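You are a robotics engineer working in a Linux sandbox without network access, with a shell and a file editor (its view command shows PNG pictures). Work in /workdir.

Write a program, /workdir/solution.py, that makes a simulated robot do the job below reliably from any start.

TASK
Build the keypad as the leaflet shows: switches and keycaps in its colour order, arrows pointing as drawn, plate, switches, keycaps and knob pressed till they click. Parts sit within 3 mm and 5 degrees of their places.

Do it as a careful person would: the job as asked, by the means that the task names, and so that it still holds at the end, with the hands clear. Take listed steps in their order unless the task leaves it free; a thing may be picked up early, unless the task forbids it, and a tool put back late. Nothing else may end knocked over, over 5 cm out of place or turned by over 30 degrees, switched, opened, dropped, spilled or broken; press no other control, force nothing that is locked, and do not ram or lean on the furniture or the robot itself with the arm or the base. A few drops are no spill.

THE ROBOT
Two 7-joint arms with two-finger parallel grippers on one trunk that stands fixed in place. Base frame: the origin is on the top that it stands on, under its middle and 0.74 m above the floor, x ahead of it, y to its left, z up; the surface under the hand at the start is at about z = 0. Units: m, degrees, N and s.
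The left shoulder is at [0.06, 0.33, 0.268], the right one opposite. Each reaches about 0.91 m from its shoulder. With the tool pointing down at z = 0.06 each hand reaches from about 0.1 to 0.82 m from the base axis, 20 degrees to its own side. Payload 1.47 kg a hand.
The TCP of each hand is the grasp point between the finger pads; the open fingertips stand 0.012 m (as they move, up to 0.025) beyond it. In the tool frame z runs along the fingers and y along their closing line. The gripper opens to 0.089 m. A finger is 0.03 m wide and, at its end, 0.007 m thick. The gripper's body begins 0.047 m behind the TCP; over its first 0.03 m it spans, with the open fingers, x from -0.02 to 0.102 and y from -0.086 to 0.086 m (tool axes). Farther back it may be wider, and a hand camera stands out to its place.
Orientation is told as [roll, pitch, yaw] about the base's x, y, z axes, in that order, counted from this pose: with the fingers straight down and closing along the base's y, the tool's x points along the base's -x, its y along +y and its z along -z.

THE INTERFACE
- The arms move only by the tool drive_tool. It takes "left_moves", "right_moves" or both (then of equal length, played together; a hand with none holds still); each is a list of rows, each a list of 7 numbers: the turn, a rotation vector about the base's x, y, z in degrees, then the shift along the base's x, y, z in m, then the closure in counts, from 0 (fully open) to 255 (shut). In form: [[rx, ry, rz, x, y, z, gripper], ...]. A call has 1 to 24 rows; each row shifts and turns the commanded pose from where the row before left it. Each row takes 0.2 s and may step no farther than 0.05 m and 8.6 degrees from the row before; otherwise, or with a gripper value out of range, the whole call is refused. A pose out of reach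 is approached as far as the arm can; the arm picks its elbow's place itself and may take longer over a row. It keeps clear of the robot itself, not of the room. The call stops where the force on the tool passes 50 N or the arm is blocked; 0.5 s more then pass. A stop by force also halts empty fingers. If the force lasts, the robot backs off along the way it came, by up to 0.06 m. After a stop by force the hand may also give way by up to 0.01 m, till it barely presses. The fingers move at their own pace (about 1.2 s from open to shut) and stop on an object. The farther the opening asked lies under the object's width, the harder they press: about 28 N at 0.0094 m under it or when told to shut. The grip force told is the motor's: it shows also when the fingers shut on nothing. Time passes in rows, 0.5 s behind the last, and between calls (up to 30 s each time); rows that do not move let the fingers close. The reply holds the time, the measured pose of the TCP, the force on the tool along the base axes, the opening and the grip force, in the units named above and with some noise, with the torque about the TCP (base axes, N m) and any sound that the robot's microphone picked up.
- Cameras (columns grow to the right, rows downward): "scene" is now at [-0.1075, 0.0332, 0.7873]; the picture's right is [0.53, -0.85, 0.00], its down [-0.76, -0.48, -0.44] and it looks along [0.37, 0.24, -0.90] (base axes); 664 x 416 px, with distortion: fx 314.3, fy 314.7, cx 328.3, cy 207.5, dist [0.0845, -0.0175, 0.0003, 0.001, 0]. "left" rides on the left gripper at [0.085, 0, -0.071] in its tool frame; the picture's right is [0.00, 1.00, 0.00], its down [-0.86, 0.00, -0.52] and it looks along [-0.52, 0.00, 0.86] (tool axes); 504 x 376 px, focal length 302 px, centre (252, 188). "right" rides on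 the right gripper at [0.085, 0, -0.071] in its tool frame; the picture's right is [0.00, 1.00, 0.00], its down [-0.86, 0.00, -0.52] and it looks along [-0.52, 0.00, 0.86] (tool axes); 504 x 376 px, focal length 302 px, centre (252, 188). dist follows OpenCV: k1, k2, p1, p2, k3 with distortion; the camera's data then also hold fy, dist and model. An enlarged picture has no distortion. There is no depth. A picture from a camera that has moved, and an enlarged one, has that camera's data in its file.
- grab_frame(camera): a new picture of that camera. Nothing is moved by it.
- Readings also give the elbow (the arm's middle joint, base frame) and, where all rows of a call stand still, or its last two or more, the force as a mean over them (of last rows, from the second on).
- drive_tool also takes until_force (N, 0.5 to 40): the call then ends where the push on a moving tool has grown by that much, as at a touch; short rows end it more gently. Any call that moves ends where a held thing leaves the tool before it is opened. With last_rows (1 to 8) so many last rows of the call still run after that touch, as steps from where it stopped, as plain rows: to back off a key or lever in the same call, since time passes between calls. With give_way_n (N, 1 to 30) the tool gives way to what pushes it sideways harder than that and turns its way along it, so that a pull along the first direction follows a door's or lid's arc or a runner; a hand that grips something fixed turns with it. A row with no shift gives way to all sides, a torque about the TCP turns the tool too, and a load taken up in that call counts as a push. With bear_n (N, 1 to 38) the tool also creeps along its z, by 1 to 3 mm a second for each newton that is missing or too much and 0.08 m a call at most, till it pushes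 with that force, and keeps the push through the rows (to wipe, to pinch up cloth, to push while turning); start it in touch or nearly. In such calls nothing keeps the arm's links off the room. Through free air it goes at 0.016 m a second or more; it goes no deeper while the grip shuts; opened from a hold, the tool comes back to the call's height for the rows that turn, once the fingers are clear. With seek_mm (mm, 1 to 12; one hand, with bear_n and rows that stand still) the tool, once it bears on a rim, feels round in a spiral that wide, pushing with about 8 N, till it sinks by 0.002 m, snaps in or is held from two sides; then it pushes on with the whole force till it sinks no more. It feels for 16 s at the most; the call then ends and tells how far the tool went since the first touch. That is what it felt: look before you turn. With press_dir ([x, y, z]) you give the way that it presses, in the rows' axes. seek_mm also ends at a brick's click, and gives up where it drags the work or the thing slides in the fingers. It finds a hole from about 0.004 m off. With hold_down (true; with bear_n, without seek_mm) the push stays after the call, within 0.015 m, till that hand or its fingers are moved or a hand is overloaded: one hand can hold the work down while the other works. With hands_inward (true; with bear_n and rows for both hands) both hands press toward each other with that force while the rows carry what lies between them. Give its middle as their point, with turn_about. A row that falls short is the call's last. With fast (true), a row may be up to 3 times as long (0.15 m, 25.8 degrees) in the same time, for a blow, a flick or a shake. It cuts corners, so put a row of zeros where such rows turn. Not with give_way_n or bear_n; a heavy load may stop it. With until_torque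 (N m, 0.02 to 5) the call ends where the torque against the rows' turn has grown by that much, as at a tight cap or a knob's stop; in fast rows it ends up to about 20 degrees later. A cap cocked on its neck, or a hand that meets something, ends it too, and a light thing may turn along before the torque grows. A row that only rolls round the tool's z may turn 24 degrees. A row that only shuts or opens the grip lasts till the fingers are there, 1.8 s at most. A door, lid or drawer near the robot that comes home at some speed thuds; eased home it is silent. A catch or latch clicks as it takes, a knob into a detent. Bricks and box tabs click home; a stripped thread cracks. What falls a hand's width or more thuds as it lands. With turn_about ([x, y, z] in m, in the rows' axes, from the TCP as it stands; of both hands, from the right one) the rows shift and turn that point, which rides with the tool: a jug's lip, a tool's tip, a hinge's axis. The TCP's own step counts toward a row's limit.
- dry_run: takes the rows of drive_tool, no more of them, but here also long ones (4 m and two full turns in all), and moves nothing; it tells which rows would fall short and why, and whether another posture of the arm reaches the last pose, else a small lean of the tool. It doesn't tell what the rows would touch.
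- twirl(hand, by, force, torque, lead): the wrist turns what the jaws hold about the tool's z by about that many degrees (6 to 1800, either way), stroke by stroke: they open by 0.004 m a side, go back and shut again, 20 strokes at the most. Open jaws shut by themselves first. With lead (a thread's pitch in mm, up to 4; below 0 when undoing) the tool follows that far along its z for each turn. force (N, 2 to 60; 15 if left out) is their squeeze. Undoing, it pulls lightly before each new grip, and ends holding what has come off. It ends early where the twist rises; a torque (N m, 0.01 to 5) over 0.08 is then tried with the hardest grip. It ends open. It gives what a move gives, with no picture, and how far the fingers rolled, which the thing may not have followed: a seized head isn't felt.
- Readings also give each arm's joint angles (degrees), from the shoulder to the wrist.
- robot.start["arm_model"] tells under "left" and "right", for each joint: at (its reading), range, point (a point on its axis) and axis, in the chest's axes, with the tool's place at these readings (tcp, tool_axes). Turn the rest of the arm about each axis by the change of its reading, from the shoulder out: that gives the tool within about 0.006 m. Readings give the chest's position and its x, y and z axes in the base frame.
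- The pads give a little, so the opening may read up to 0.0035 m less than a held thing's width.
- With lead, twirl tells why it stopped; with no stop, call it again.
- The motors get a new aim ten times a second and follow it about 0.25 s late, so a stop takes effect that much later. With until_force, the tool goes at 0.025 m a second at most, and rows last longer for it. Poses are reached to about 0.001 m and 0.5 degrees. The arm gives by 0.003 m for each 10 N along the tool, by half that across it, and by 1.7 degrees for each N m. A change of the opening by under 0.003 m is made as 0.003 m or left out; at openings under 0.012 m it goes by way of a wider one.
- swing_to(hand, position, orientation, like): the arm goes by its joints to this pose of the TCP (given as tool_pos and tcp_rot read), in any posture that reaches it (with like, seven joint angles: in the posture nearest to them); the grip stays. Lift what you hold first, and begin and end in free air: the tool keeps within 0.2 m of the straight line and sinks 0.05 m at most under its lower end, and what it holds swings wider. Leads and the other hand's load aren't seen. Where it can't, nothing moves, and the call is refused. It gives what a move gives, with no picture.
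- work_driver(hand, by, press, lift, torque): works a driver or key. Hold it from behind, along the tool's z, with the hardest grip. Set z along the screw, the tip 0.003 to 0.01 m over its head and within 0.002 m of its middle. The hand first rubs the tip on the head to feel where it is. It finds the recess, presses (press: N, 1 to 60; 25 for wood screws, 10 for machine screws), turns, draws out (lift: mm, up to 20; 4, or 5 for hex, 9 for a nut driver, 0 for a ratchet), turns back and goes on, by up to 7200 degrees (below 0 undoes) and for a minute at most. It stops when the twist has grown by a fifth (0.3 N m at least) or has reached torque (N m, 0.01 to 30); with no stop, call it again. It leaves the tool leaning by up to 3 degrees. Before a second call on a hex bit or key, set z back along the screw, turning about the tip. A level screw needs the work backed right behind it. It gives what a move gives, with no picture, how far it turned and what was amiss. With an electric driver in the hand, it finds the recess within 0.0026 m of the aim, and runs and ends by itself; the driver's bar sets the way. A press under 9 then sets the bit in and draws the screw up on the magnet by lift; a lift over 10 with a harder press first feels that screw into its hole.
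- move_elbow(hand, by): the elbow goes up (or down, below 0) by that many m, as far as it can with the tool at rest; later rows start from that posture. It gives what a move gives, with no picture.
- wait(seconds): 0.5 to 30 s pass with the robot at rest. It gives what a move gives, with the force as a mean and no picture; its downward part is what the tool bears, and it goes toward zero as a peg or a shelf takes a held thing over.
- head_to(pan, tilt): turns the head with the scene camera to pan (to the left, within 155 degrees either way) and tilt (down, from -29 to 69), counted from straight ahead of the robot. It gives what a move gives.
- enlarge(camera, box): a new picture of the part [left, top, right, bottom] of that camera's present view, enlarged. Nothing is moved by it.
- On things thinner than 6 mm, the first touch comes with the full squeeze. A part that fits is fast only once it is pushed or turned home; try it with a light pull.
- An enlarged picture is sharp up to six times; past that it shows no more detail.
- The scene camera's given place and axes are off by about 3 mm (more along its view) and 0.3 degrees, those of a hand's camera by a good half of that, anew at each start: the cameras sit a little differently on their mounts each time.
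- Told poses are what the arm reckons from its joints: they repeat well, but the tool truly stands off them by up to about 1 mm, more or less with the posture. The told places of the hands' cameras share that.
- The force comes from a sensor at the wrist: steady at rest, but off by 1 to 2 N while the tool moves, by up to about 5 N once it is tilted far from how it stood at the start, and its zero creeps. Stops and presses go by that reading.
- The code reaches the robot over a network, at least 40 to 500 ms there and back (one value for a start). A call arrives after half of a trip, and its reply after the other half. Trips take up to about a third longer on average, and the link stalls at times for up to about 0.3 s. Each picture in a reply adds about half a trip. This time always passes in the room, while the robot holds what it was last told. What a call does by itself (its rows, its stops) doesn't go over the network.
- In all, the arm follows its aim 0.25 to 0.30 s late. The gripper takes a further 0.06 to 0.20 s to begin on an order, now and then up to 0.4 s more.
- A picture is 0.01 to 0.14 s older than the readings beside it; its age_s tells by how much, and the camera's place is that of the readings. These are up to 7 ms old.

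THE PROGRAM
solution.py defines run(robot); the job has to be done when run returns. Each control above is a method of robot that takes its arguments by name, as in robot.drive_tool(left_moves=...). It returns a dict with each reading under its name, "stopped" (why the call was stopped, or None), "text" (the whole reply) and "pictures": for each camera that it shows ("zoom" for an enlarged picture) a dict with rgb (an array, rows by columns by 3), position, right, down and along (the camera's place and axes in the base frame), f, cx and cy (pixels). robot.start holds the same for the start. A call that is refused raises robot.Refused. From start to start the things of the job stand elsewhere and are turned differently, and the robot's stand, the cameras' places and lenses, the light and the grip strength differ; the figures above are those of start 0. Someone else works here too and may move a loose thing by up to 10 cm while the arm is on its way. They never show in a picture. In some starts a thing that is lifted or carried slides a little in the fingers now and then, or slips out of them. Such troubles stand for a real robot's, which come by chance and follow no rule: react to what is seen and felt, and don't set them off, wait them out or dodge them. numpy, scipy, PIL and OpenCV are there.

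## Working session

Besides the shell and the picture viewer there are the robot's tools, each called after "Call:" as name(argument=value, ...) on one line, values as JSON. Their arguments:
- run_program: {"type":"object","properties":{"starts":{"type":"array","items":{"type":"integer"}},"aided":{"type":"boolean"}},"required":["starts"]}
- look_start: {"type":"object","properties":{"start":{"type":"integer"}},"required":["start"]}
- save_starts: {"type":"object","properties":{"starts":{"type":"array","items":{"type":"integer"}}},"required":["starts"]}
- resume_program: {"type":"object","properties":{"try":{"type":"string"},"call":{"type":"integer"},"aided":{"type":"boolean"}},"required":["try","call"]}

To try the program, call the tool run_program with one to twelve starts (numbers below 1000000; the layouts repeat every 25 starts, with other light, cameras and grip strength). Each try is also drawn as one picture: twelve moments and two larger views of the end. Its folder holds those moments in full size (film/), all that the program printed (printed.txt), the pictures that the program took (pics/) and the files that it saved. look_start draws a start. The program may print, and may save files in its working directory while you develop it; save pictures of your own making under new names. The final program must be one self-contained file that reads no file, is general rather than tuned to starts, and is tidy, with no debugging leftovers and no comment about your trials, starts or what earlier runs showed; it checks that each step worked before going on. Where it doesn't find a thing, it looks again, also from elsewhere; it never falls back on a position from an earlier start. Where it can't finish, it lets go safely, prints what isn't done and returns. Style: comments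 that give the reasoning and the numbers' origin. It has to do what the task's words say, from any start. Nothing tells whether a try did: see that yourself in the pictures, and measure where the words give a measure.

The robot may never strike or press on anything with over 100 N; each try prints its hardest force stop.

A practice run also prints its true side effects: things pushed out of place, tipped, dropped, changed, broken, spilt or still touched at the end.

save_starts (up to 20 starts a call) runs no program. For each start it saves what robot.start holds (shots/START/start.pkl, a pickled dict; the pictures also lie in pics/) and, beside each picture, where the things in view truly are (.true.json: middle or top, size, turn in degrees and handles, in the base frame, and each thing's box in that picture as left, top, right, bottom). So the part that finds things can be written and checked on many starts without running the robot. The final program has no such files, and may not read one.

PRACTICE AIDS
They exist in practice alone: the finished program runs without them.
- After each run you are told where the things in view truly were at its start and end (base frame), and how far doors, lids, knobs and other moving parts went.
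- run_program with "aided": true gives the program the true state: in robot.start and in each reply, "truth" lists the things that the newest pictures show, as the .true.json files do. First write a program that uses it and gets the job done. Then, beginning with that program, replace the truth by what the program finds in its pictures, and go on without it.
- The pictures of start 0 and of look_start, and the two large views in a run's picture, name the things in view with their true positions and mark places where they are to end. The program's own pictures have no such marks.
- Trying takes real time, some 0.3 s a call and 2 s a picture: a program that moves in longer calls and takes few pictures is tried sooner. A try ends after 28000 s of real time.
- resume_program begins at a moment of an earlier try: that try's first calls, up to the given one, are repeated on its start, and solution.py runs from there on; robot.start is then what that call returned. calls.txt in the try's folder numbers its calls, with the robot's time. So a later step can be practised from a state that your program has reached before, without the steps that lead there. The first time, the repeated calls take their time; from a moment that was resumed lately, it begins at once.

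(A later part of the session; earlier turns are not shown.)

Call:
run_program(starts=[0], aided=true)

```text
start 0: the program ran to its end; ended at 5 s after 10 calls; force stops 0; side effects: none; picture: runs/004_start0/film.png
truly, at the start (base frame, m): keypad case middle [0.371, 0.168, 0.01], turned 180.0 degrees; keypad board middle [0.193, 0.045, 0.019], turned 38.0 degrees; switch plate middle [0.315, 0.027, 0.017], turned -92.0 degrees; red key switch middle [0.225, 0.275, 0.008], turned 83.0 degrees; blue key switch middle [0.149, 0.145, 0.008], turned 142.0 degrees; brown key switch middle [0.181, 0.222, 0.008], turned 28.0 degrees; yellow key switch middle [0.252, 0.2, 0.008], turned -101.0 degrees; green keycap middle [0.305, 0.419, 0.012], turned -76.0 degrees; orange keycap middle [0.29, 0.528, 0.006], turned 170.0 degrees; purple keycap middle [0.049, 0.205, 0.006], turned 142.0 degrees; teal keycap middle [0.253, 0.156, 0.006], turned -74.0 degrees; volume knob middle [0.36, 0.294, 0.008], turned -83.0 degrees; plate holder middle [0.315, 0.027, 0.007], turned -92.0 degrees; leaflet middle [0.555, 0.22, 0.133], turned -89.0 degrees; switch holder middle [0.244, 0.406, 0.003], turned -82.0 degrees; scrap tray middle [0.31, -0.14, 0.013], turned -90.0 degrees
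truly, at the end (base frame, m): keypad case middle [0.371, 0.168, 0.01], turned 180.0 degrees; keypad board middle [0.193, 0.045, 0.019], turned 38.0 degrees; switch plate middle [0.315, 0.027, 0.017], turned -92.0 degrees; red key switch middle [0.225, 0.275, 0.008], turned 83.0 degrees; blue key switch middle [0.149, 0.145, 0.008], turned 142.0 degrees; brown key switch middle [0.181, 0.222, 0.008], turned 28.0 degrees; yellow key switch middle [0.252, 0.2, 0.008], turned -101.0 degrees; green keycap middle [0.305, 0.419, 0.012], turned -76.0 degrees; orange keycap middle [0.29, 0.528, 0.006], turned 170.0 degrees; purple keycap middle [0.049, 0.205, 0.006], turned 142.0 degrees; teal keycap middle [0.253, 0.156, 0.006], turned -74.0 degrees; volume knob middle [0.36, 0.294, 0.008], turned -83.0 degrees; clear dome middle [0.345, -0.453, 0.026], turned -90.0 degrees; leaflet middle [0.549, -0.35, 0.133], turned -90.0 degrees; new lens middle [0.2, -0.18, 0.012], turned -90.0 degrees; scrap tray middle [0.31, -0.14, 0.013], turned -90.0 degrees
6.96 times; it has an f, cx and cy of its own (415, 664, 3)
6.96 times; it has an f, cx and cy of its own (415, 664, 3)
6.93 times; it has an f, cx and cy of its own (415, 664, 3)
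6.93 times; it has an f, cx and cy of its own (415, 664, 3)
6.08 times; it has an f, cx and cy of its own (415, 664, 3)
6.11 times; it has an f, cx and cy of its own (415, 664, 3)
6.06 times; it has an f, cx and cy of its own (415, 664, 3)
6.10 times; it has an f, cx and cy of its own (415, 664, 3)
```

```bash
cd /workdir; cat > mont.py <<'E'
import sys
from PIL import Image
out=sys.argv[1]; n=int(sys.argv[2]); fs=sys.argv[3:]
ims=[Image.open(f).convert('RGB') for f in fs]
w=max(i.width for i in ims); h=max(i.height for i in ims)
M=Image.new('RGB',(w*n,h*((len(ims)+n-1)//n)))
for k,i in enumerate(ims): M.paste(i,((k%n)*w,(k//n)*h))
M.save(out)
E
mkdir -p v; python3 mont.py v/a.png 2 runs/004_start0/pics/00{3,4,5,6}_zoom.png; python3 mont.py v/b.png 2 runs/004_start0/pics/0{07,08,09,10}_zoom.png
```

```text
(no output)
```

View /workdir/v/a.png

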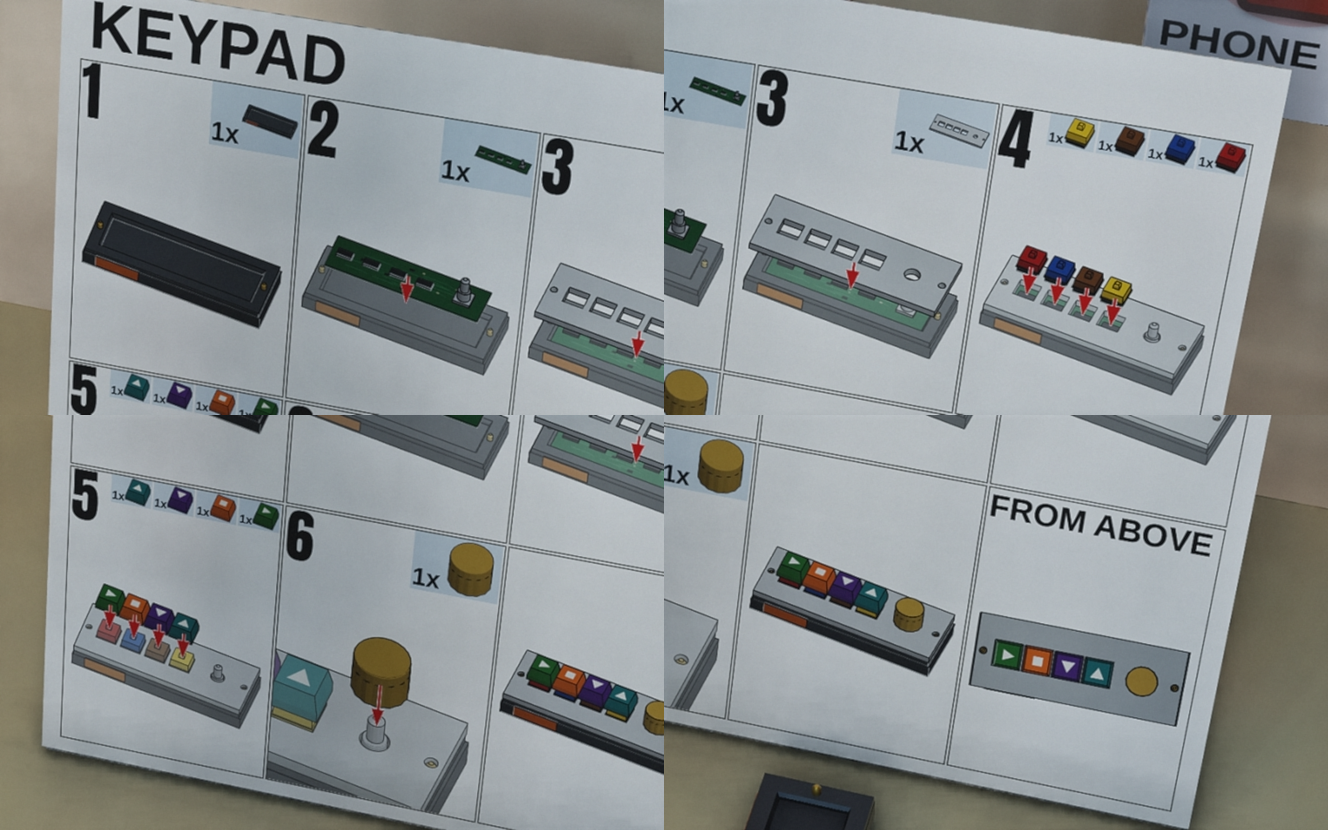

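View /workdir/v/b.png

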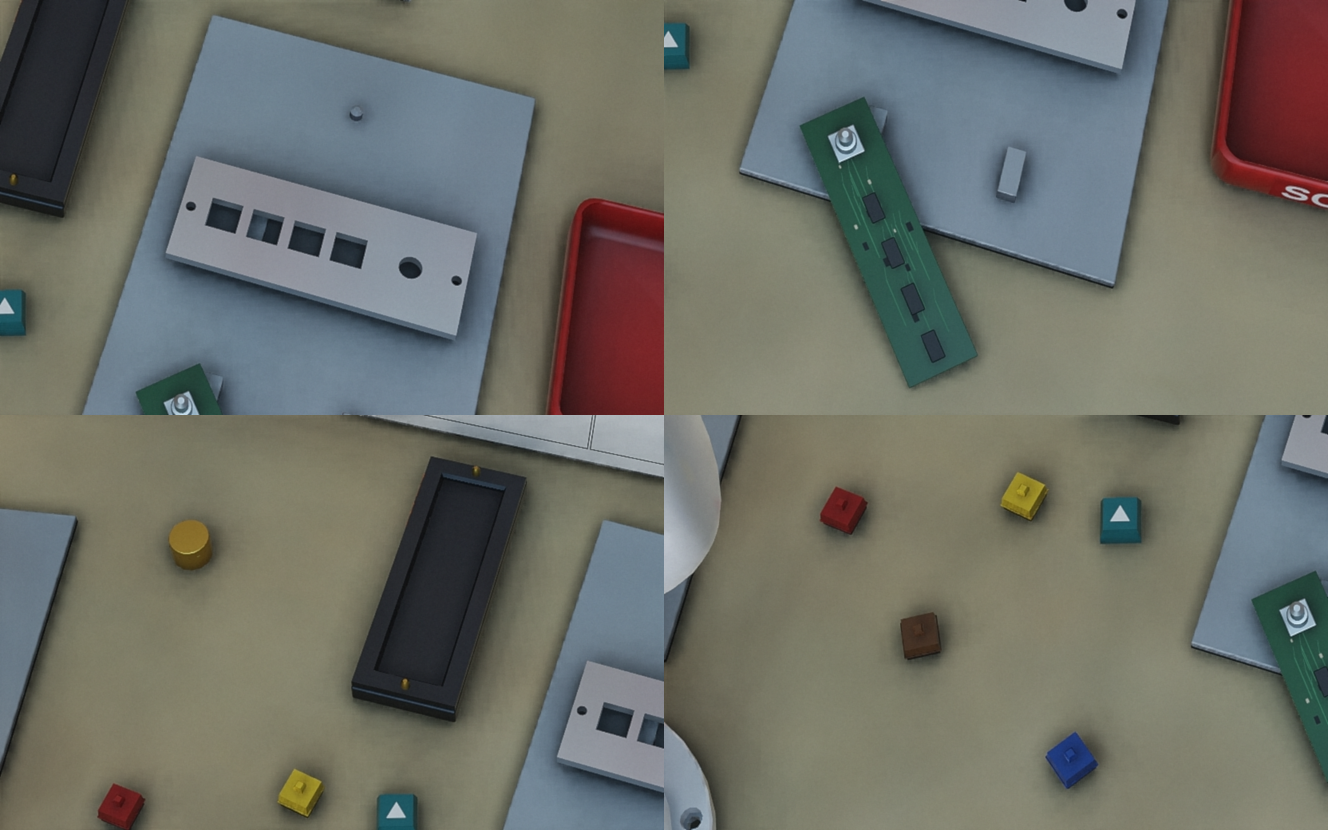

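```bash
cd /workdir; cat > solution.py <<'E'
import numpy as np
def proj(p,X):
    d=np.array(X)-p['position']; x=d@p['right']/(d@p['along']); y=d@p['down']/(d@p['along'])
    if 'dist' in p:
        k=p['dist']; r2=x*x+y*y; s=1+k[0]*r2+k[1]*r2*r2; x*=s;y*=s
    return p['cx']+p['f']*x,p['cy']+p['f']*y
def run(robot):
    s=robot.start
    r=robot.drive_tool(right_moves=[[0,0,0,-0.01,-0.045,0.005,0]]*8, left_moves=[[0,0,0,0,0.02,0.005,0]]*8)
    r=robot.head_to(pan=15,tilt=55)
    r=robot.grab_frame(camera='scene')
    p=r['pictures']['scene']
    for t in r['truth']:
        if t['name']=='leaflet' and t['centre'][1]>-0.1:
            u,v=proj(p,t['centre'])
            robot.enlarge(camera='scene',box=[u-100,v-60,u+100,v+65])
    u,v=proj(p,[0.27,0.15,0])
    robot.enlarge(camera='scene',box=[u-150,v-94,u+150,v+94])
E
```

```text
(no output)
```

Call:
run_program(starts=[1,2,3,4,5,6,7,9], aided=true)

```text
start 1: the program ran to its end; ended at 5 s after 4 calls; force stops 0; side effects: none; picture: runs/005_start1/film.png
truly, at the start (base frame, m): keypad case middle [0.269, 0.158, 0.01], turned 30.0 degrees; keypad board middle [0.174, -0.058, 0.015], turned -38.0 degrees; switch plate middle [0.3, 0.001, 0.017], turned -86.0 degrees; blue key switch middle [0.369, 0.322, 0.014], turned 151.0 degrees; yellow key switch middle [0.366, 0.147, 0.008], turned 79.0 degrees; orange keycap middle [0.443, 0.032, 0.006], turned -84.0 degrees; purple keycap middle [0.374, 0.415, 0.006], turned 151.0 degrees; teal keycap middle [0.417, 0.152, 0.006], turned -161.0 degrees; volume knob middle [0.157, 0.169, 0.008], turned 171.0 degrees; plate holder middle [0.3, 0.001, 0.007], turned -86.0 degrees; leaflet middle [0.599, 0.17, 0.133], turned -90.0 degrees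; switch holder middle [0.327, 0.301, 0.003], turned -93.0 degrees; scrap tray middle [0.36, -0.19, 0.013], turned -90.0 degrees; phone case pack middle [0.798, -0.034, 0.248], turned -90.0 degrees; new lens middle [0.25, -0.23, 0.012], turned -90.0 degrees
truly, at the end (base frame, m): keypad case middle [0.269, 0.158, 0.01], turned 30.0 degrees; keypad board middle [0.174, -0.058, 0.015], turned -38.0 degrees; switch plate middle [0.3, 0.001, 0.017], turned -86.0 degrees; blue key switch middle [0.369, 0.322, 0.014], turned 151.0 degrees; yellow key switch middle [0.366, 0.147, 0.008], turned 79.0 degrees; orange keycap middle [0.443, 0.032, 0.006], turned -84.0 degrees; purple keycap middle [0.374, 0.415, 0.006], turned 151.0 degrees; teal keycap middle [0.417, 0.152, 0.006], turned -161.0 degrees; volume knob middle [0.157, 0.169, 0.008], turned 171.0 degrees; new lens middle [0.25, -0.23, 0.012], turned -90.0 degrees; scrap tray middle [0.36, -0.19, 0.013], turned -90.0 degrees; clear dome middle [0.395, -0.503, 0.026], turned -90.0 degrees; leaflet middle [0.599, -0.4, 0.133], turned -90.0 degrees; camera parts holder middle [0.33, -0.545, 0.003], turned -90.0 degrees

start 2: the program ran to its end; ended at 4 s after 4 calls; force stops 0; side effects: none; picture: runs/005_start2/film.png
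truly, at the start (base frame, m): keypad case middle [0.203, 0.164, 0.01], turned 5.0 degrees; keypad board middle [0.112, -0.052, 0.017], turned -121.0 degrees; switch plate middle [0.217, 0.027, 0.017], turned -96.0 degrees; red key switch middle [0.372, 0.222, 0.008], turned 153.0 degrees; blue key switch middle [0.325, 0.253, 0.008], turned -65.0 degrees; brown key switch middle [0.345, 0.421, 0.014], turned 9.0 degrees; green keycap middle [0.332, 0.33, 0.012], turned 116.0 degrees; orange keycap middle [0.058, 0.13, 0.006], turned 57.0 degrees; purple keycap middle [0.306, 0.149, 0.006], turned 79.0 degrees; teal keycap middle [0.277, 0.472, 0.006], turned 95.0 degrees; volume knob middle [0.107, 0.203, 0.008], turned -78.0 degrees; phone case pack middle [0.698, -0.034, 0.248], turned -90.0 degrees; leaflet middle [0.499, 0.188, 0.133], turned -90.0 degrees; earphone pack middle [0.687, -0.187, 0.248], turned -90.0 degrees; switch holder middle [0.248, 0.359, 0.003], turned -88.0 degrees; plate holder middle [0.217, 0.027, 0.007], turned -96.0 degrees
truly, at the end (base frame, m): keypad case middle [0.203, 0.164, 0.01], turned 5.0 degrees; keypad board middle [0.112, -0.052, 0.017], turned -121.0 degrees; switch plate middle [0.217, 0.027, 0.017], turned -96.0 degrees; red key switch middle [0.372, 0.222, 0.008], turned 153.0 degrees; blue key switch middle [0.325, 0.253, 0.008], turned -65.0 degrees; brown key switch middle [0.345, 0.421, 0.014], turned 9.0 degrees; green keycap middle [0.332, 0.33, 0.012], turned 116.0 degrees; orange keycap middle [0.058, 0.13, 0.006], turned 57.0 degrees; purple keycap middle [0.306, 0.149, 0.006], turned 79.0 degrees; teal keycap middle [0.277, 0.472, 0.006], turned 95.0 degrees; volume knob middle [0.107, 0.203, 0.008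], turned -78.0 degrees; leaflet middle [0.499, -0.4, 0.133], turned -90.0 degrees; cable pack middle [0.692, -0.34, 0.488], turned -90.0 degrees; cable pack middle [0.704, -0.34, 0.248], turned -90.0 degrees; card reader pack middle [0.689, -0.494, 0.248], turned -90.0 degrees; earphone pack middle [0.687, -0.187, 0.248], turned -90.0 degrees

start 3: the program ran to its end; ended at 4 s after 4 calls; force stops 0; side effects: none; picture: runs/005_start3/film.png
truly, at the start (base frame, m): keypad case middle [0.268, 0.229, 0.01], turned -77.0 degrees; keypad board middle [0.38, 0.143, 0.014], turned 23.0 degrees; switch plate middle [0.27, 0.04, 0.017], turned -90.0 degrees; red key switch middle [0.168, 0.212, 0.008], turned -166.0 degrees; blue key switch middle [0.375, 0.363, 0.014], turned 176.0 degrees; brown key switch middle [0.073, 0.248, 0.008], turned 38.0 degrees; yellow key switch middle [0.119, 0.184, 0.008], turned 141.0 degrees; green keycap middle [0.394, 0.4, 0.008], turned 15.0 degrees; orange keycap middle [0.401, 0.282, 0.006], turned 88.0 degrees; volume knob middle [0.151, 0.258, 0.008], turned -22.0 degrees; phone case pack middle [0.748, 0.016, 0.248], turned -90.0 degrees; leaflet middle [0.551, 0.23, 0.133], turned -91.0 degrees; earphone pack middle [0.738, -0.137, 0.248], turned -90.0 degrees; switch holder middle [0.272, 0.384, 0.003], turned -91.0 degrees; plate holder middle [0.27, 0.04, 0.007], turned -90.0 degrees; scrap tray middle [0.31, -0.14, 0.013], turned -90.0 degrees
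truly, at the end (base frame, m): keypad case middle [0.268, 0.229, 0.01], turned -77.0 degrees; keypad board middle [0.38, 0.143, 0.014], turned 23.0 degrees; switch plate middle [0.27, 0.04, 0.017], turned -90.0 degrees; red key switch middle [0.168, 0.212, 0.008], turned -166.0 degrees; blue key switch middle [0.375, 0.363, 0.014], turned 176.0 degrees; brown key switch middle [0.073, 0.248, 0.008], turned 38.0 degrees; yellow key switch middle [0.119, 0.184, 0.008], turned 141.0 degrees; green keycap middle [0.394, 0.4, 0.008], turned 15.0 degrees; orange keycap middle [0.401, 0.282, 0.006], turned 88.0 degrees; volume knob middle [0.151, 0.258, 0.008], turned -22.0 degrees; leaflet middle [0.549, -0.35, 0.133], turned -90.0 degrees; clear dome middle [0.345, -0.453, 0.026], turned -90.0 degrees; camera parts holder middle [0.28, -0.495, 0.003], turned -90.0 degrees; card reader pack middle [0.739, -0.444, 0.248], turned -90.0 degrees; cable pack middle [0.754, -0.29, 0.248], turned -90.0 degrees; cable pack middle [0.742, -0.29, 0.488], turned -90.0 degrees

start 4: the program ran to its end; ended at 4 s after 4 calls; force stops 0; side effects: none; picture: runs/005_start4/film.png
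truly, at the start (base frame, m): keypad case middle [0.311, 0.211, 0.01], turned 51.0 degrees; keypad board middle [0.151, -0.026, 0.015], turned -162.0 degrees; switch plate middle [0.286, 0.036, 0.017], turned -96.0 degrees; red key switch middle [0.103, 0.238, 0.008], turned 94.0 degrees; blue key switch middle [0.406, 0.254, 0.008], turned 127.0 degrees; brown key switch middle [0.198, 0.266, 0.008], turned -129.0 degrees; orange keycap middle [0.408, 0.488, 0.006], turned 25.0 degrees; teal keycap middle [0.366, 0.328, 0.012], turned -63.0 degrees; volume knob middle [0.199, 0.186, 0.008], turned 11.0 degrees; phone case pack middle [0.748, 0.016, 0.248], turned -90.0 degrees; leaflet middle [0.543, 0.234, 0.133], turned -92.0 degrees; earphone pack middle [0.738, -0.137, 0.248], turned -90.0 degrees; plate holder middle [0.286, 0.036, 0.007], turned -96.0 degrees; switch holder middle [0.27, 0.387, 0.003], turned -90.0 degrees; scrap tray middle [0.31, -0.14, 0.013], turned -90.0 degrees; leaflet middle [0.549, -0.35, 0.133], turned -90.0 degrees
truly, at the end (base frame, m): keypad case middle [0.311, 0.211, 0.01], turned 51.0 degrees; keypad board middle [0.151, -0.026, 0.015], turned -162.0 degrees; switch plate middle [0.286, 0.036, 0.017], turned -96.0 degrees; red key switch middle [0.103, 0.238, 0.008], turned 94.0 degrees; blue key switch middle [0.406, 0.254, 0.008], turned 127.0 degrees; brown key switch middle [0.198, 0.266, 0.008], turned -129.0 degrees; orange keycap middle [0.408, 0.488, 0.006], turned 25.0 degrees; purple keycap middle [0.301, 0.38, 0.012], turned 91.0 degrees; teal keycap middle [0.366, 0.328, 0.012], turned -63.0 degrees; volume knob middle [0.199, 0.186, 0.008], turned 11.0 degrees; leaflet middle [0.549, -0.35, 0.133], turned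 -90.0 degrees; clear dome middle [0.345, -0.453, 0.026], turned -90.0 degrees; camera parts holder middle [0.28, -0.495, 0.003], turned -90.0 degrees; card reader pack middle [0.739, -0.444, 0.248], turned -90.0 degrees; scrap tray middle [0.31, -0.14, 0.013], turned -90.0 degrees; cable pack middle [0.754, -0.29, 0.248], turned -90.0 degrees

start 5: the program ran to its end; ended at 5 s after 4 calls; force stops 0; side effects: none; picture: runs/005_start5/film.png
truly, at the start (base frame, m): keypad case middle [0.298, 0.159, 0.01], turned 1.0 degrees; keypad board middle [0.15, -0.001, 0.019], turned -64.0 degrees; switch plate middle [0.261, -0.026, 0.017], turned -83.0 degrees; red key switch middle [0.325, 0.224, 0.014], turned 169.0 degrees; blue key switch middle [0.419, 0.21, 0.008], turned 121.0 degrees; brown key switch middle [0.284, 0.278, 0.014], turned -179.0 degrees; yellow key switch middle [0.204, 0.101, 0.008], turned -56.0 degrees; green keycap middle [0.059, 0.243, 0.006], turned 120.0 degrees; orange keycap middle [0.197, 0.17, 0.006], turned 134.0 degrees; purple keycap middle [0.387, 0.102, 0.006], turned 172.0 degrees; volume knob middle [0.442, -0.125, 0.008], turned -58.0 degrees; leaflet middle [0.55, 0.124, 0.133], turned -90.0 degrees; phone case pack middle [0.748, -0.084, 0.248], turned -90.0 degrees; plate holder middle [0.261, -0.026, 0.007], turned -83.0 degrees; earphone pack middle [0.737, -0.237, 0.248], turned -90.0 degrees; switch holder middle [0.27, 0.287, 0.003], turned -90.0 degrees
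truly, at the end (base frame, m): keypad case middle [0.298, 0.159, 0.01], turned 1.0 degrees; keypad board middle [0.15, -0.001, 0.019], turned -64.0 degrees; switch plate middle [0.261, -0.026, 0.017], turned -83.0 degrees; red key switch middle [0.325, 0.224, 0.014], turned 169.0 degrees; blue key switch middle [0.419, 0.21, 0.008], turned 121.0 degrees; brown key switch middle [0.284, 0.278, 0.014], turned -179.0 degrees; yellow key switch middle [0.204, 0.101, 0.008], turned -56.0 degrees; green keycap middle [0.059, 0.243, 0.006], turned 120.0 degrees; orange keycap middle [0.197, 0.17, 0.006], turned 134.0 degrees; purple keycap middle [0.387, 0.102, 0.006], turned 172.0 degrees; volume knob middle [0.442, -0.125, 0.008], turned -58.0 degrees; leaflet middle [0.549, -0.45, 0.133], turned -90.0 degrees; scrap tray middle [0.31, -0.24, 0.013], turned -90.0 degrees; earphone pack middle [0.737, -0.237, 0.248], turned -90.0 degrees; new lens middle [0.2, -0.28, 0.012], turned -90.0 degrees; cable pack middle [0.742, -0.39, 0.488], turned -90.0 degrees

start 6: the program ran to its end; ended at 5 s after 4 calls; force stops 0; side effects: none; picture: runs/005_start6/film.png
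truly, at the start (base frame, m): keypad case middle [0.307, 0.144, 0.01], turned 26.0 degrees; keypad board middle [0.193, 0.291, 0.016], turned -91.0 degrees; switch plate middle [0.22, -0.01, 0.017], turned -90.0 degrees; red key switch middle [0.315, 0.238, 0.008], turned 158.0 degrees; brown key switch middle [0.307, 0.461, 0.008], turned 121.0 degrees; yellow key switch middle [0.072, 0.159, 0.008], turned -42.0 degrees; green keycap middle [0.238, 0.285, 0.012], turned 13.0 degrees; purple keycap middle [0.202, 0.186, 0.006], turned 0.0 degrees; teal keycap middle [0.117, 0.233, 0.006], turned -111.0 degrees; volume knob middle [0.093, 0.102, 0.008], turned -86.0 degrees; leaflet middle [0.5, 0.187, 0.133], turned -88.0 degrees; phone case pack middle [0.698, -0.034, 0.248], turned -90.0 degrees; card reader pack middle [0.695, 0.12, 0.488], turned -90.0 degrees; holder pack middle [0.7, -0.034, 0.488], turned -90.0 degrees; phone case pack middle [0.703, 0.273, 0.488], turned -90.0 degrees; earphone pack middle [0.687, -0.187, 0.248], turned -90.0 degrees
truly, at the end (base frame, m): keypad case middle [0.307, 0.144, 0.01], turned 26.0 degrees; keypad board middle [0.193, 0.291, 0.016], turned -91.0 degrees; switch plate middle [0.22, -0.01, 0.017], turned -90.0 degrees; red key switch middle [0.315, 0.238, 0.008], turned 158.0 degrees; blue key switch middle [0.259, 0.352, 0.014], turned 34.0 degrees; brown key switch middle [0.307, 0.461, 0.008], turned 121.0 degrees; yellow key switch middle [0.072, 0.159, 0.008], turned -42.0 degrees; green keycap middle [0.238, 0.285, 0.012], turned 13.0 degrees; orange keycap middle [0.222, 0.323, 0.012], turned 169.0 degrees; purple keycap middle [0.202, 0.186, 0.006], turned 0.0 degrees; teal keycap middle [0.117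, 0.233, 0.006], turned -111.0 degrees; volume knob middle [0.093, 0.102, 0.008], turned -86.0 degrees; leaflet middle [0.499, -0.4, 0.133], turned -90.0 degrees; earphone pack middle [0.687, -0.187, 0.248], turned -90.0 degrees; cable pack middle [0.704, -0.34, 0.248], turned -90.0 degrees; cable pack middle [0.692, -0.34, 0.488], turned -90.0 degrees

start 7: the program ran to its end; ended at 6 s after 4 calls; force stops 0; side effects: none; picture: runs/005_start7/film.png
truly, at the start (base frame, m): keypad case middle [0.29, 0.224, 0.01], turned -85.0 degrees; keypad board middle [0.218, -0.041, 0.015], turned 92.0 degrees; switch plate middle [0.308, 0.042, 0.017], turned -97.0 degrees; red key switch middle [0.353, 0.231, 0.008], turned 94.0 degrees; blue key switch middle [0.396, 0.259, 0.008], turned 69.0 degrees; brown key switch middle [0.288, 0.433, 0.014], turned -118.0 degrees; yellow key switch middle [0.211, 0.267, 0.008], turned -152.0 degrees; green keycap middle [0.129, 0.252, 0.006], turned -30.0 degrees; purple keycap middle [0.105, 0.09, 0.006], turned 162.0 degrees; teal keycap middle [0.402, 0.194, 0.006], turned 91.0 degrees; volume knob middle [0.146, 0.116, 0.008], turned 115.0 degrees; plate holder middle [0.308, 0.042, 0.007], turned -97.0 degrees; leaflet middle [0.54, 0.226, 0.133], turned -90.0 degrees; switch holder middle [0.26, 0.411, 0.003], turned -76.0 degrees; scrap tray middle [0.31, -0.14, 0.013], turned -90.0 degrees; phone case pack middle [0.748, 0.016, 0.248], turned -90.0 degrees
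truly, at the end (base frame, m): keypad case middle [0.29, 0.224, 0.01], turned -85.0 degrees; keypad board middle [0.218, -0.041, 0.015], turned 92.0 degrees; switch plate middle [0.308, 0.042, 0.017], turned -97.0 degrees; red key switch middle [0.353, 0.231, 0.008], turned 94.0 degrees; blue key switch middle [0.396, 0.259, 0.008], turned 69.0 degrees; brown key switch middle [0.288, 0.433, 0.014], turned -118.0 degrees; yellow key switch middle [0.211, 0.267, 0.008], turned -152.0 degrees; green keycap middle [0.129, 0.252, 0.006], turned -30.0 degrees; purple keycap middle [0.105, 0.09, 0.006], turned 162.0 degrees; teal keycap middle [0.402, 0.194, 0.006], turned 91.0 degrees; volume knob middle [0.146, 0.116, 0.008], turned 115.0 degrees; clear dome middle [0.345, -0.453, 0.026], turned -90.0 degrees; leaflet middle [0.549, -0.35, 0.133], turned -90.0 degrees; new lens middle [0.2, -0.18, 0.012], turned -90.0 degrees; scrap tray middle [0.31, -0.14, 0.013], turned -90.0 degrees; camera parts holder middle [0.28, -0.495, 0.003], turned -90.0 degrees

start 9: the program ran to its end; ended at 6 s after 4 calls; force stops 0; side effects: none; picture: runs/005_start9/film.png
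truly, at the start (base frame, m): keypad case middle [0.15, 0.261, 0.01], turned 89.0 degrees; keypad board middle [0.196, -0.148, 0.02], turned 28.0 degrees; switch plate middle [0.299, -0.101, 0.017], turned -97.0 degrees; red key switch middle [0.095, 0.099, 0.008], turned -120.0 degrees; blue key switch middle [0.268, 0.36, 0.008], turned -170.0 degrees; brown key switch middle [0.32, 0.264, 0.014], turned -65.0 degrees; yellow key switch middle [0.431, 0.077, 0.008], turned 64.0 degrees; green keycap middle [0.136, -0.052, 0.006], turned -161.0 degrees; orange keycap middle [0.373, 0.019, 0.006], turned 86.0 degrees; purple keycap middle [0.526, 0.352, 0.006], turned -40.0 degrees; teal keycap middle [0.382, 0.12, 0.006], turned -166.0 degrees; volume knob middle [0.14, 0.061, 0.008], turned 72.0 degrees; leaflet middle [0.596, 0.106, 0.133], turned -91.0 degrees; plate holder middle [0.299, -0.101, 0.007], turned -97.0 degrees; phone case pack middle [0.798, -0.134, 0.248], turned -90.0 degrees; switch holder middle [0.318, 0.239, 0.003], turned -91.0 degrees
truly, at the end (base frame, m): keypad case middle [0.15, 0.261, 0.01], turned 89.0 degrees; keypad board middle [0.196, -0.148, 0.02], turned 28.0 degrees; switch plate middle [0.299, -0.101, 0.017], turned -97.0 degrees; red key switch middle [0.095, 0.099, 0.008], turned -120.0 degrees; blue key switch middle [0.268, 0.36, 0.008], turned -170.0 degrees; brown key switch middle [0.32, 0.264, 0.014], turned -65.0 degrees; yellow key switch middle [0.431, 0.077, 0.008], turned 64.0 degrees; green keycap middle [0.136, -0.052, 0.006], turned -161.0 degrees; orange keycap middle [0.373, 0.019, 0.006], turned 86.0 degrees; purple keycap middle [0.526, 0.352, 0.006], turned -40.0 degrees; teal keycap middle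 [0.382, 0.12, 0.006], turned -166.0 degrees; volume knob middle [0.14, 0.061, 0.008], turned 72.0 degrees; scrap tray middle [0.36, -0.29, 0.013], turned -90.0 degrees; new lens middle [0.25, -0.33, 0.012], turned -90.0 degrees; leaflet middle [0.598, -0.5, 0.133], turned -90.0 degrees; clear dome middle [0.395, -0.603, 0.026], turned -90.0 degrees
```

```bash
cd /workdir; ls runs/005_start1/pics; cat runs/005_start1/calls.txt; python3 mont.py v/a.png 2 runs/005_start{1,2,3,4,5,9}/pics/004_zoom.png;  python3 mont.py v/b.png 2 runs/005_start{1,2,3,4,5,9}/pics/003_scene.png
```

```text
000_left.json
000_left.png
000_right.json
000_right.png
000_scene.json
000_scene.png
003_scene.json
003_scene.png
004_zoom.json
004_zoom.png
1 3.0 s drive_tool
2 4.3 s head_to
3 4.5 s grab_frame
4 4.7 s enlarge
```

View /workdir/v/a.png

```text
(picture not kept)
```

```bash
cd /workdir; mkdir -p ex; cat > ex/lib.py <<'E'
import numpy as np, math, pickle
from scipy.spatial.transform import Rotation as Rot
R0=np.diag([-1.,1,-1])
def rpy(r,p,y): return Rot.from_euler('xyz',[r,p,y],degrees=True).as_matrix()@R0
class B:
    def __init__(s,robot):
        s.robot=robot; s.r=robot.start; s.g={'left':0,'right':0}; s.log=[]
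    def up(s,r):
        if 'left_tool_pos' in r: s.r=r
        if r.get('stopped'): print('STOP',r['stopped'])
        return r
    def pos(s,h): return np.array(s.r[h+'_tool_pos'])
    def R(s,h): return rpy(*s.r[h+'_tcp_rot'])
    def yaw(s,h): return s.r[h+'_tcp_rot'][2]
    def go(s,h,p,yaw=None,R=None,step=0.04,g=None,dyaw=None,**kw):
        if g is not None: s.g[h]=g
        if R is None: R=s.R(h) if yaw is None else rpy(0,0,yaw)
        d=np.array(p)-s.pos(h); w=Rot.from_matrix(R@s.R(h).T).as_rotvec(degrees=True)
        if dyaw is not None: w=np.array([0,0,dyaw])
        n=max(1,math.ceil(np.linalg.norm(d)/step),math.ceil(np.linalg.norm(w)/8))
        rows=[list(map(float,list(w/n)+list(d/n)+[s.g[h]]))]*n
        while rows:
            r=s.up(s.robot.drive_tool(**{h+'_moves':rows[:24]},**kw)); rows=rows[24:]
            if r['stopped']: break
        return r
    def grip(s,h,g):
        s.g[h]=g
        return s.up(s.robot.drive_tool(**{h+'_moves':[[0,0,0,0,0,0,g]]}))
    def show(s,h,tag=''):
        r=s.r; print(tag,r['t'],r[h+'_tool_pos'],r[h+'_tcp_rot'],'F',r[h+'_wrist_force'],'M',r[h+'_moment'],'op',r[h+'_opening'],r[h+'_gripper_force'],r.get('sound',''))
    def cam(s,h):
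        R=s.R(h); return dict(position=s.pos(h)+R@[0.085,0,-0.071],right=R@[0,1,0],down=R@[-.856,0,-.517],along=R@[-.517,0,.856],f=301.6,cx=252,cy=188)
    def zoom(s,h,X,half):
        c=s.cam(h); d=np.array(X)-c['position']; z=d@c['along']; u=252+301.6*(d@c['right'])/z; v=188+301.6*(d@c['down'])/z
        w=max(42,301.6*half/z); hh=w*376/504
        u=min(max(u,w),504-w); v=min(max(v,hh),376-hh)
        r=s.robot.enlarge(camera=h,box=[int(u-w),int(v-hh),int(u+w),int(v+hh)])
        return r
def truth(r): 
    return {t['name']:t for t in r['truth']}
E
cat > ex/e1.py <<'E'
def run(robot):
    b=B(robot); T=truth(robot.start)
    print(T['keypad case'])
    h='right'
    b.go('left',[0.25,0.62,0.25],0)
    b.go(h,[0.3,0.05,0.2],0)
    def look(name,yaw,z,half,dx=0,X=None):
        X=np.array(T[name]['centre']) if X is None else np.array(X)
        p=X+np.array([math.cos(math.radians(yaw)),math.sin(math.radians(yaw)),0])*dx; p[2]=z
        b.go(h,p,yaw); b.show(h,name); r=b.zoom(h,X,half); return r
    look('keypad case',0,0.08,0.08,0.0)
    look('keypad case',90,0.06,0.08,-0.02)
    look('keypad case',90,0.045,0.02,-0.01,X=[0.311,0.168,0.016])
    look('yellow key switch',79,0.04,0.01,0.0)
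    look('teal keycap',16,0.04,0.01,0.0)
    look('volume knob',60,0.04,0.01,0.0)
    b.go(h,[0.25,0.1,0.1],60)
    look('keypad board',128,0.07,0.07,0.0)
    look('keypad board',128,0.06,0.02,0.0,X=[0.193+0.04*.79,0.045+0.04*.616,0.025])
    look('switch plate',88,0.06,0.08,0.0)
    look('switch plate',0,0.06,0.08,0.0)
    b.go(h,b.pos(h)+[0,0,0.03])
    robot.grab_frame(camera=h)
    for g in [100,150,180,200,220,240,255]:
        b.grip(h,g); b.show(h,g)
        if g in (200,255): robot.grab_frame(camera=h)
    print(b.r['text'])
E
cat ex/lib.py ex/e1.py > solution.py
```

```text
(no output)
```

Call:
run_program(starts=[0], aided=true)

```text
start 0: the program ran to its end; ended at 36 s after 34 calls; force stops 0; side effects: none; picture: runs/006_start0/film.png
truly, at the start (base frame, m): keypad case middle [0.371, 0.168, 0.01], turned 180.0 degrees; keypad board middle [0.193, 0.045, 0.019], turned 38.0 degrees; switch plate middle [0.315, 0.027, 0.017], turned -92.0 degrees; red key switch middle [0.225, 0.275, 0.008], turned 83.0 degrees; blue key switch middle [0.149, 0.145, 0.008], turned 142.0 degrees; brown key switch middle [0.181, 0.222, 0.008], turned 28.0 degrees; yellow key switch middle [0.252, 0.2, 0.008], turned -101.0 degrees; green keycap middle [0.305, 0.419, 0.012], turned -76.0 degrees; orange keycap middle [0.29, 0.528, 0.006], turned 170.0 degrees; purple keycap middle [0.049, 0.205, 0.006], turned 142.0 degrees; teal keycap middle [0.253, 0.156, 0.006], turned -74.0 degrees; volume knob middle [0.36, 0.294, 0.008], turned -83.0 degrees; plate holder middle [0.315, 0.027, 0.007], turned -92.0 degrees; leaflet middle [0.555, 0.22, 0.133], turned -89.0 degrees; switch holder middle [0.244, 0.406, 0.003], turned -82.0 degrees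; scrap tray middle [0.31, -0.14, 0.013], turned -90.0 degrees
truly, at the end (base frame, m): keypad case middle [0.371, 0.168, 0.01], turned 180.0 degrees; keypad board middle [0.193, 0.045, 0.019], turned 38.0 degrees; switch plate middle [0.315, 0.027, 0.017], turned -92.0 degrees; red key switch middle [0.225, 0.275, 0.008], turned 83.0 degrees; blue key switch middle [0.149, 0.145, 0.008], turned 142.0 degrees; brown key switch middle [0.181, 0.222, 0.008], turned 28.0 degrees; yellow key switch middle [0.252, 0.2, 0.008], turned -101.0 degrees; green keycap middle [0.305, 0.419, 0.012], turned -76.0 degrees; orange keycap middle [0.29, 0.528, 0.006], turned 170.0 degrees; purple keycap middle [0.049, 0.205, 0.006], turned 142.0 degrees; teal keycap middle [0.253, 0.156, 0.006], turned -74.0 degrees; volume knob middle [0.36, 0.294, 0.008], turned -83.0 degrees; plate holder middle [0.315, 0.027, 0.007], turned -92.0 degrees; scrap tray middle [0.31, -0.14, 0.013], turned -90.0 degrees; new lens middle [0.2, -0.18, 0.012], turned -90.0 degrees; leaflet middle [0.555, 0.22, 0.133], turned -89.0 degrees
 0.1579, 0.0452] [0.1, 0.2, 90.0] F [0.1, -0.2, 0.2] M [0.03, 0.01, 0.0] op 0.0888 0.0 
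yellow key switch 11.9 [0.2514, 0.1999, 0.0401] [0.2, -0.2, 78.8] F [0.0, -0.3, -0.1] M [0.05, 0.02, 0.0] op 0.0888 0.0 
teal keycap 14.3 [0.2531, 0.1556, 0.0395] [0.0, 0.0, 16.1] F [0.0, -0.3, -0.2] M [0.05, 0.0, 0.0] op 0.0888 0.1 
volume knob 16.3 [0.3603, 0.2947, 0.0406] [-0.2, 0.2, 60.1] F [-0.8, -0.2, -0.1] M [0.02, -0.11, 0.0] op 0.0888 0.0 
keypad board 20.6 [0.2014, 0.0517, 0.0735] [-0.1, 0.1, 118.1] F [0.2, -0.2, -0.1] M [0.02, 0.03, -0.01] op 0.0888 0.1 
keypad board 21.5 [0.2015, 0.0516, 0.0734] [-0.1, 0.3, 118.0] F [0.1, 0.0, 0.2] M [0.01, 0.01, 0.0] op 0.0888 0.0 
switch plate 23.0 [0.315, 0.0269, 0.0586] [0.2, 0.2, 88.1] F [-0.2, -0.8, 0.1] M [0.11, -0.02, 0.01] op 0.0888 0.0 
switch plate 26.1 [0.3153, 0.0274, 0.0605] [-0.1, 0.1, 0.0] F [-0.1, -0.3, 0.0] M [0.04, -0.01, 0.0] op 0.0888 0.1 
100 28.6 [0.3152, 0.0276, 0.0908] [-0.1, 0.0, 0.0] F [0.0, -0.2, 0.1] M [0.03, 0.0, 0.0] op 0.054 0.1 
150 29.8 [0.3152, 0.0276, 0.0908] [-0.1, 0.0, 0.0] F [-0.2, -0.3, 0.1] M [0.04, -0.03, 0.01] op 0.0368 0.0 
180 31.0 [0.3152, 0.0276, 0.0908] [-0.1, 0.0, 0.0] F [-0.1, -0.4, 0.1] M [0.05, -0.01, 0.0] op 0.026 0.0 
200 32.2 [0.3152, 0.0276, 0.0908] [-0.1, 0.0, 0.0] F [-0.2, -0.1, 0.1] M [0.02, -0.03, 0.01] op 0.0189 0.0 
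220 33.5 [0.3152, 0.0276, 0.0908] [-0.1, 0.0, 0.0] F [-0.2, -0.1, 0.0] M [0.0, -0.03, 0.01] op 0.012 0.1 
240 34.5 [0.3152, 0.0276, 0.0907] [-0.1, 0.0, 0.0] F [-0.3, -0.2, 0.1] M [0.02, -0.04, 0.0] op 0.006 0.1 
255 35.5 [0.3152, 0.0276, 0.0907] [-0.1, 0.0, 0.0] F [-0.1, -0.1, 0.0] M [0.01, -0.02, 0.0] op 0.0 22.5 
t: 35.5
left_tool_pos: [0.2501, 0.6199, 0.2493]
left_tcp_rot: [0.0, 0.0, -0.1]
left_wrist_force: [0.0, -0.1, 0.0]
left_mean force: [0.02, 0.0, 0.09]
left_moment: [0.03, -0.01, 0.0]
left_opening: 0.0888
left_gripper_force: 0.0
left_joint angles: [-48.4, -25.0, -7.3, 137.3, -3.3, 67.6, 126.2]
left_elbow: [0.004, 0.2772, 0.5559]
right_tool_pos: [0.3152, 0.0276, 0.0907]
right_tcp_rot: [-0.1, 0.0, 0.0]
right_wrist_force: [-0.1, -0.1, 0.0]
right_mean force: [-0.14, -0.15, 0.1]
right_moment: [0.01, -0.02, 0.0]
right_opening: 0.0
right_gripper_force: 22.5
right_joint angles: [-21.0, 93.9, 102.3, 126.7, -85.6, 102.3, -74.2]
right_elbow: [0.352, -0.387, 0.2591]
right joints allow a turn about the tool's z of: [250.0, -100.0]
chest position: [0.0, -0.0, 0.268]
chest axes: [[1.0, 0.0, 0.0], [0.0, 1.0, 0.0], [0.0, 0.0, 1.0]]
head pan, tilt: [32.3, 63.8]
```

```bash
cd /workdir; head -12 runs/006_start0/printed.txt | cut -c1-300; ls runs/006_start0/pics/*.png; python3 mont.py v/a.png 3 runs/006_start0/pics/0*_zoom.png $(ls runs/006_start0/pics/0*_right.png | tail -2)
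```

```text
{'name': 'keypad case', 'centre': [0.371, 0.168, 0.01], 'size': [0.132, 0.05, 0.021], 'yaw': 180.0, 'tilt': 0, 'foot_top_z': [0.0, 0.021]}
keypad case 4.7 [0.3706, 0.1685, 0.0791] [0.0, 0.0, 0.0] F [0.0, 0.3, 0.0] M [-0.05, 0.0, 0.0] op 0.0888 0.1 
keypad case 8.6 [0.3697, 0.1476, 0.0603] [-0.2, 0.0, 90.1] F [0.0, -0.3, 0.1] M [0.04, 0.0, 0.0] op 0.0888 0.0 
keypad case 10.7 [0.3129, 0.1579, 0.0452] [0.1, 0.2, 90.0] F [0.1, -0.2, 0.2] M [0.03, 0.01, 0.0] op 0.0888 0.0 
yellow key switch 11.9 [0.2514, 0.1999, 0.0401] [0.2, -0.2, 78.8] F [0.0, -0.3, -0.1] M [0.05, 0.02, 0.0] op 0.0888 0.0 
teal keycap 14.3 [0.2531, 0.1556, 0.0395] [0.0, 0.0, 16.1] F [0.0, -0.3, -0.2] M [0.05, 0.0, 0.0] op 0.0888 0.1 
volume knob 16.3 [0.3603, 0.2947, 0.0406] [-0.2, 0.2, 60.1] F [-0.8, -0.2, -0.1] M [0.02, -0.11, 0.0] op 0.0888 0.0 
keypad board 20.6 [0.2014, 0.0517, 0.0735] [-0.1, 0.1, 118.1] F [0.2, -0.2, -0.1] M [0.02, 0.03, -0.01] op 0.0888 0.1 
keypad board 21.5 [0.2015, 0.0516, 0.0734] [-0.1, 0.3, 118.0] F [0.1, 0.0, 0.2] M [0.01, 0.01, 0.0] op 0.0888 0.0 
switch plate 23.0 [0.315, 0.0269, 0.0586] [0.2, 0.2, 88.1] F [-0.2, -0.8, 0.1] M [0.11, -0.02, 0.01] op 0.0888 0.0 
switch plate 26.1 [0.3153, 0.0274, 0.0605] [-0.1, 0.1, 0.0] F [-0.1, -0.3, 0.0] M [0.04, -0.01, 0.0] op 0.0888 0.1 
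100 28.6 [0.3152, 0.0276, 0.0908] [-0.1, 0.0, 0.0] F [0.0, -0.2, 0.1] M [0.03, 0.0, 0.0] op 0.054 0.1 
runs/006_start0/pics/000_left.png
runs/006_start0/pics/000_right.png
runs/006_start0/pics/000_scene.png
runs/006_start0/pics/004_zoom.png
runs/006_start0/pics/007_zoom.png
runs/006_start0/pics/009_zoom.png
runs/006_start0/pics/011_zoom.png
runs/006_start0/pics/014_zoom.png
runs/006_start0/pics/016_zoom.png
runs/006_start0/pics/020_zoom.png
runs/006_start0/pics/022_zoom.png
runs/006_start0/pics/024_zoom.png
runs/006_start0/pics/027_zoom.png
runs/006_start0/pics/029_right.png
runs/006_start0/pics/035_right.png
runs/006_start0/pics/039_right.png
```

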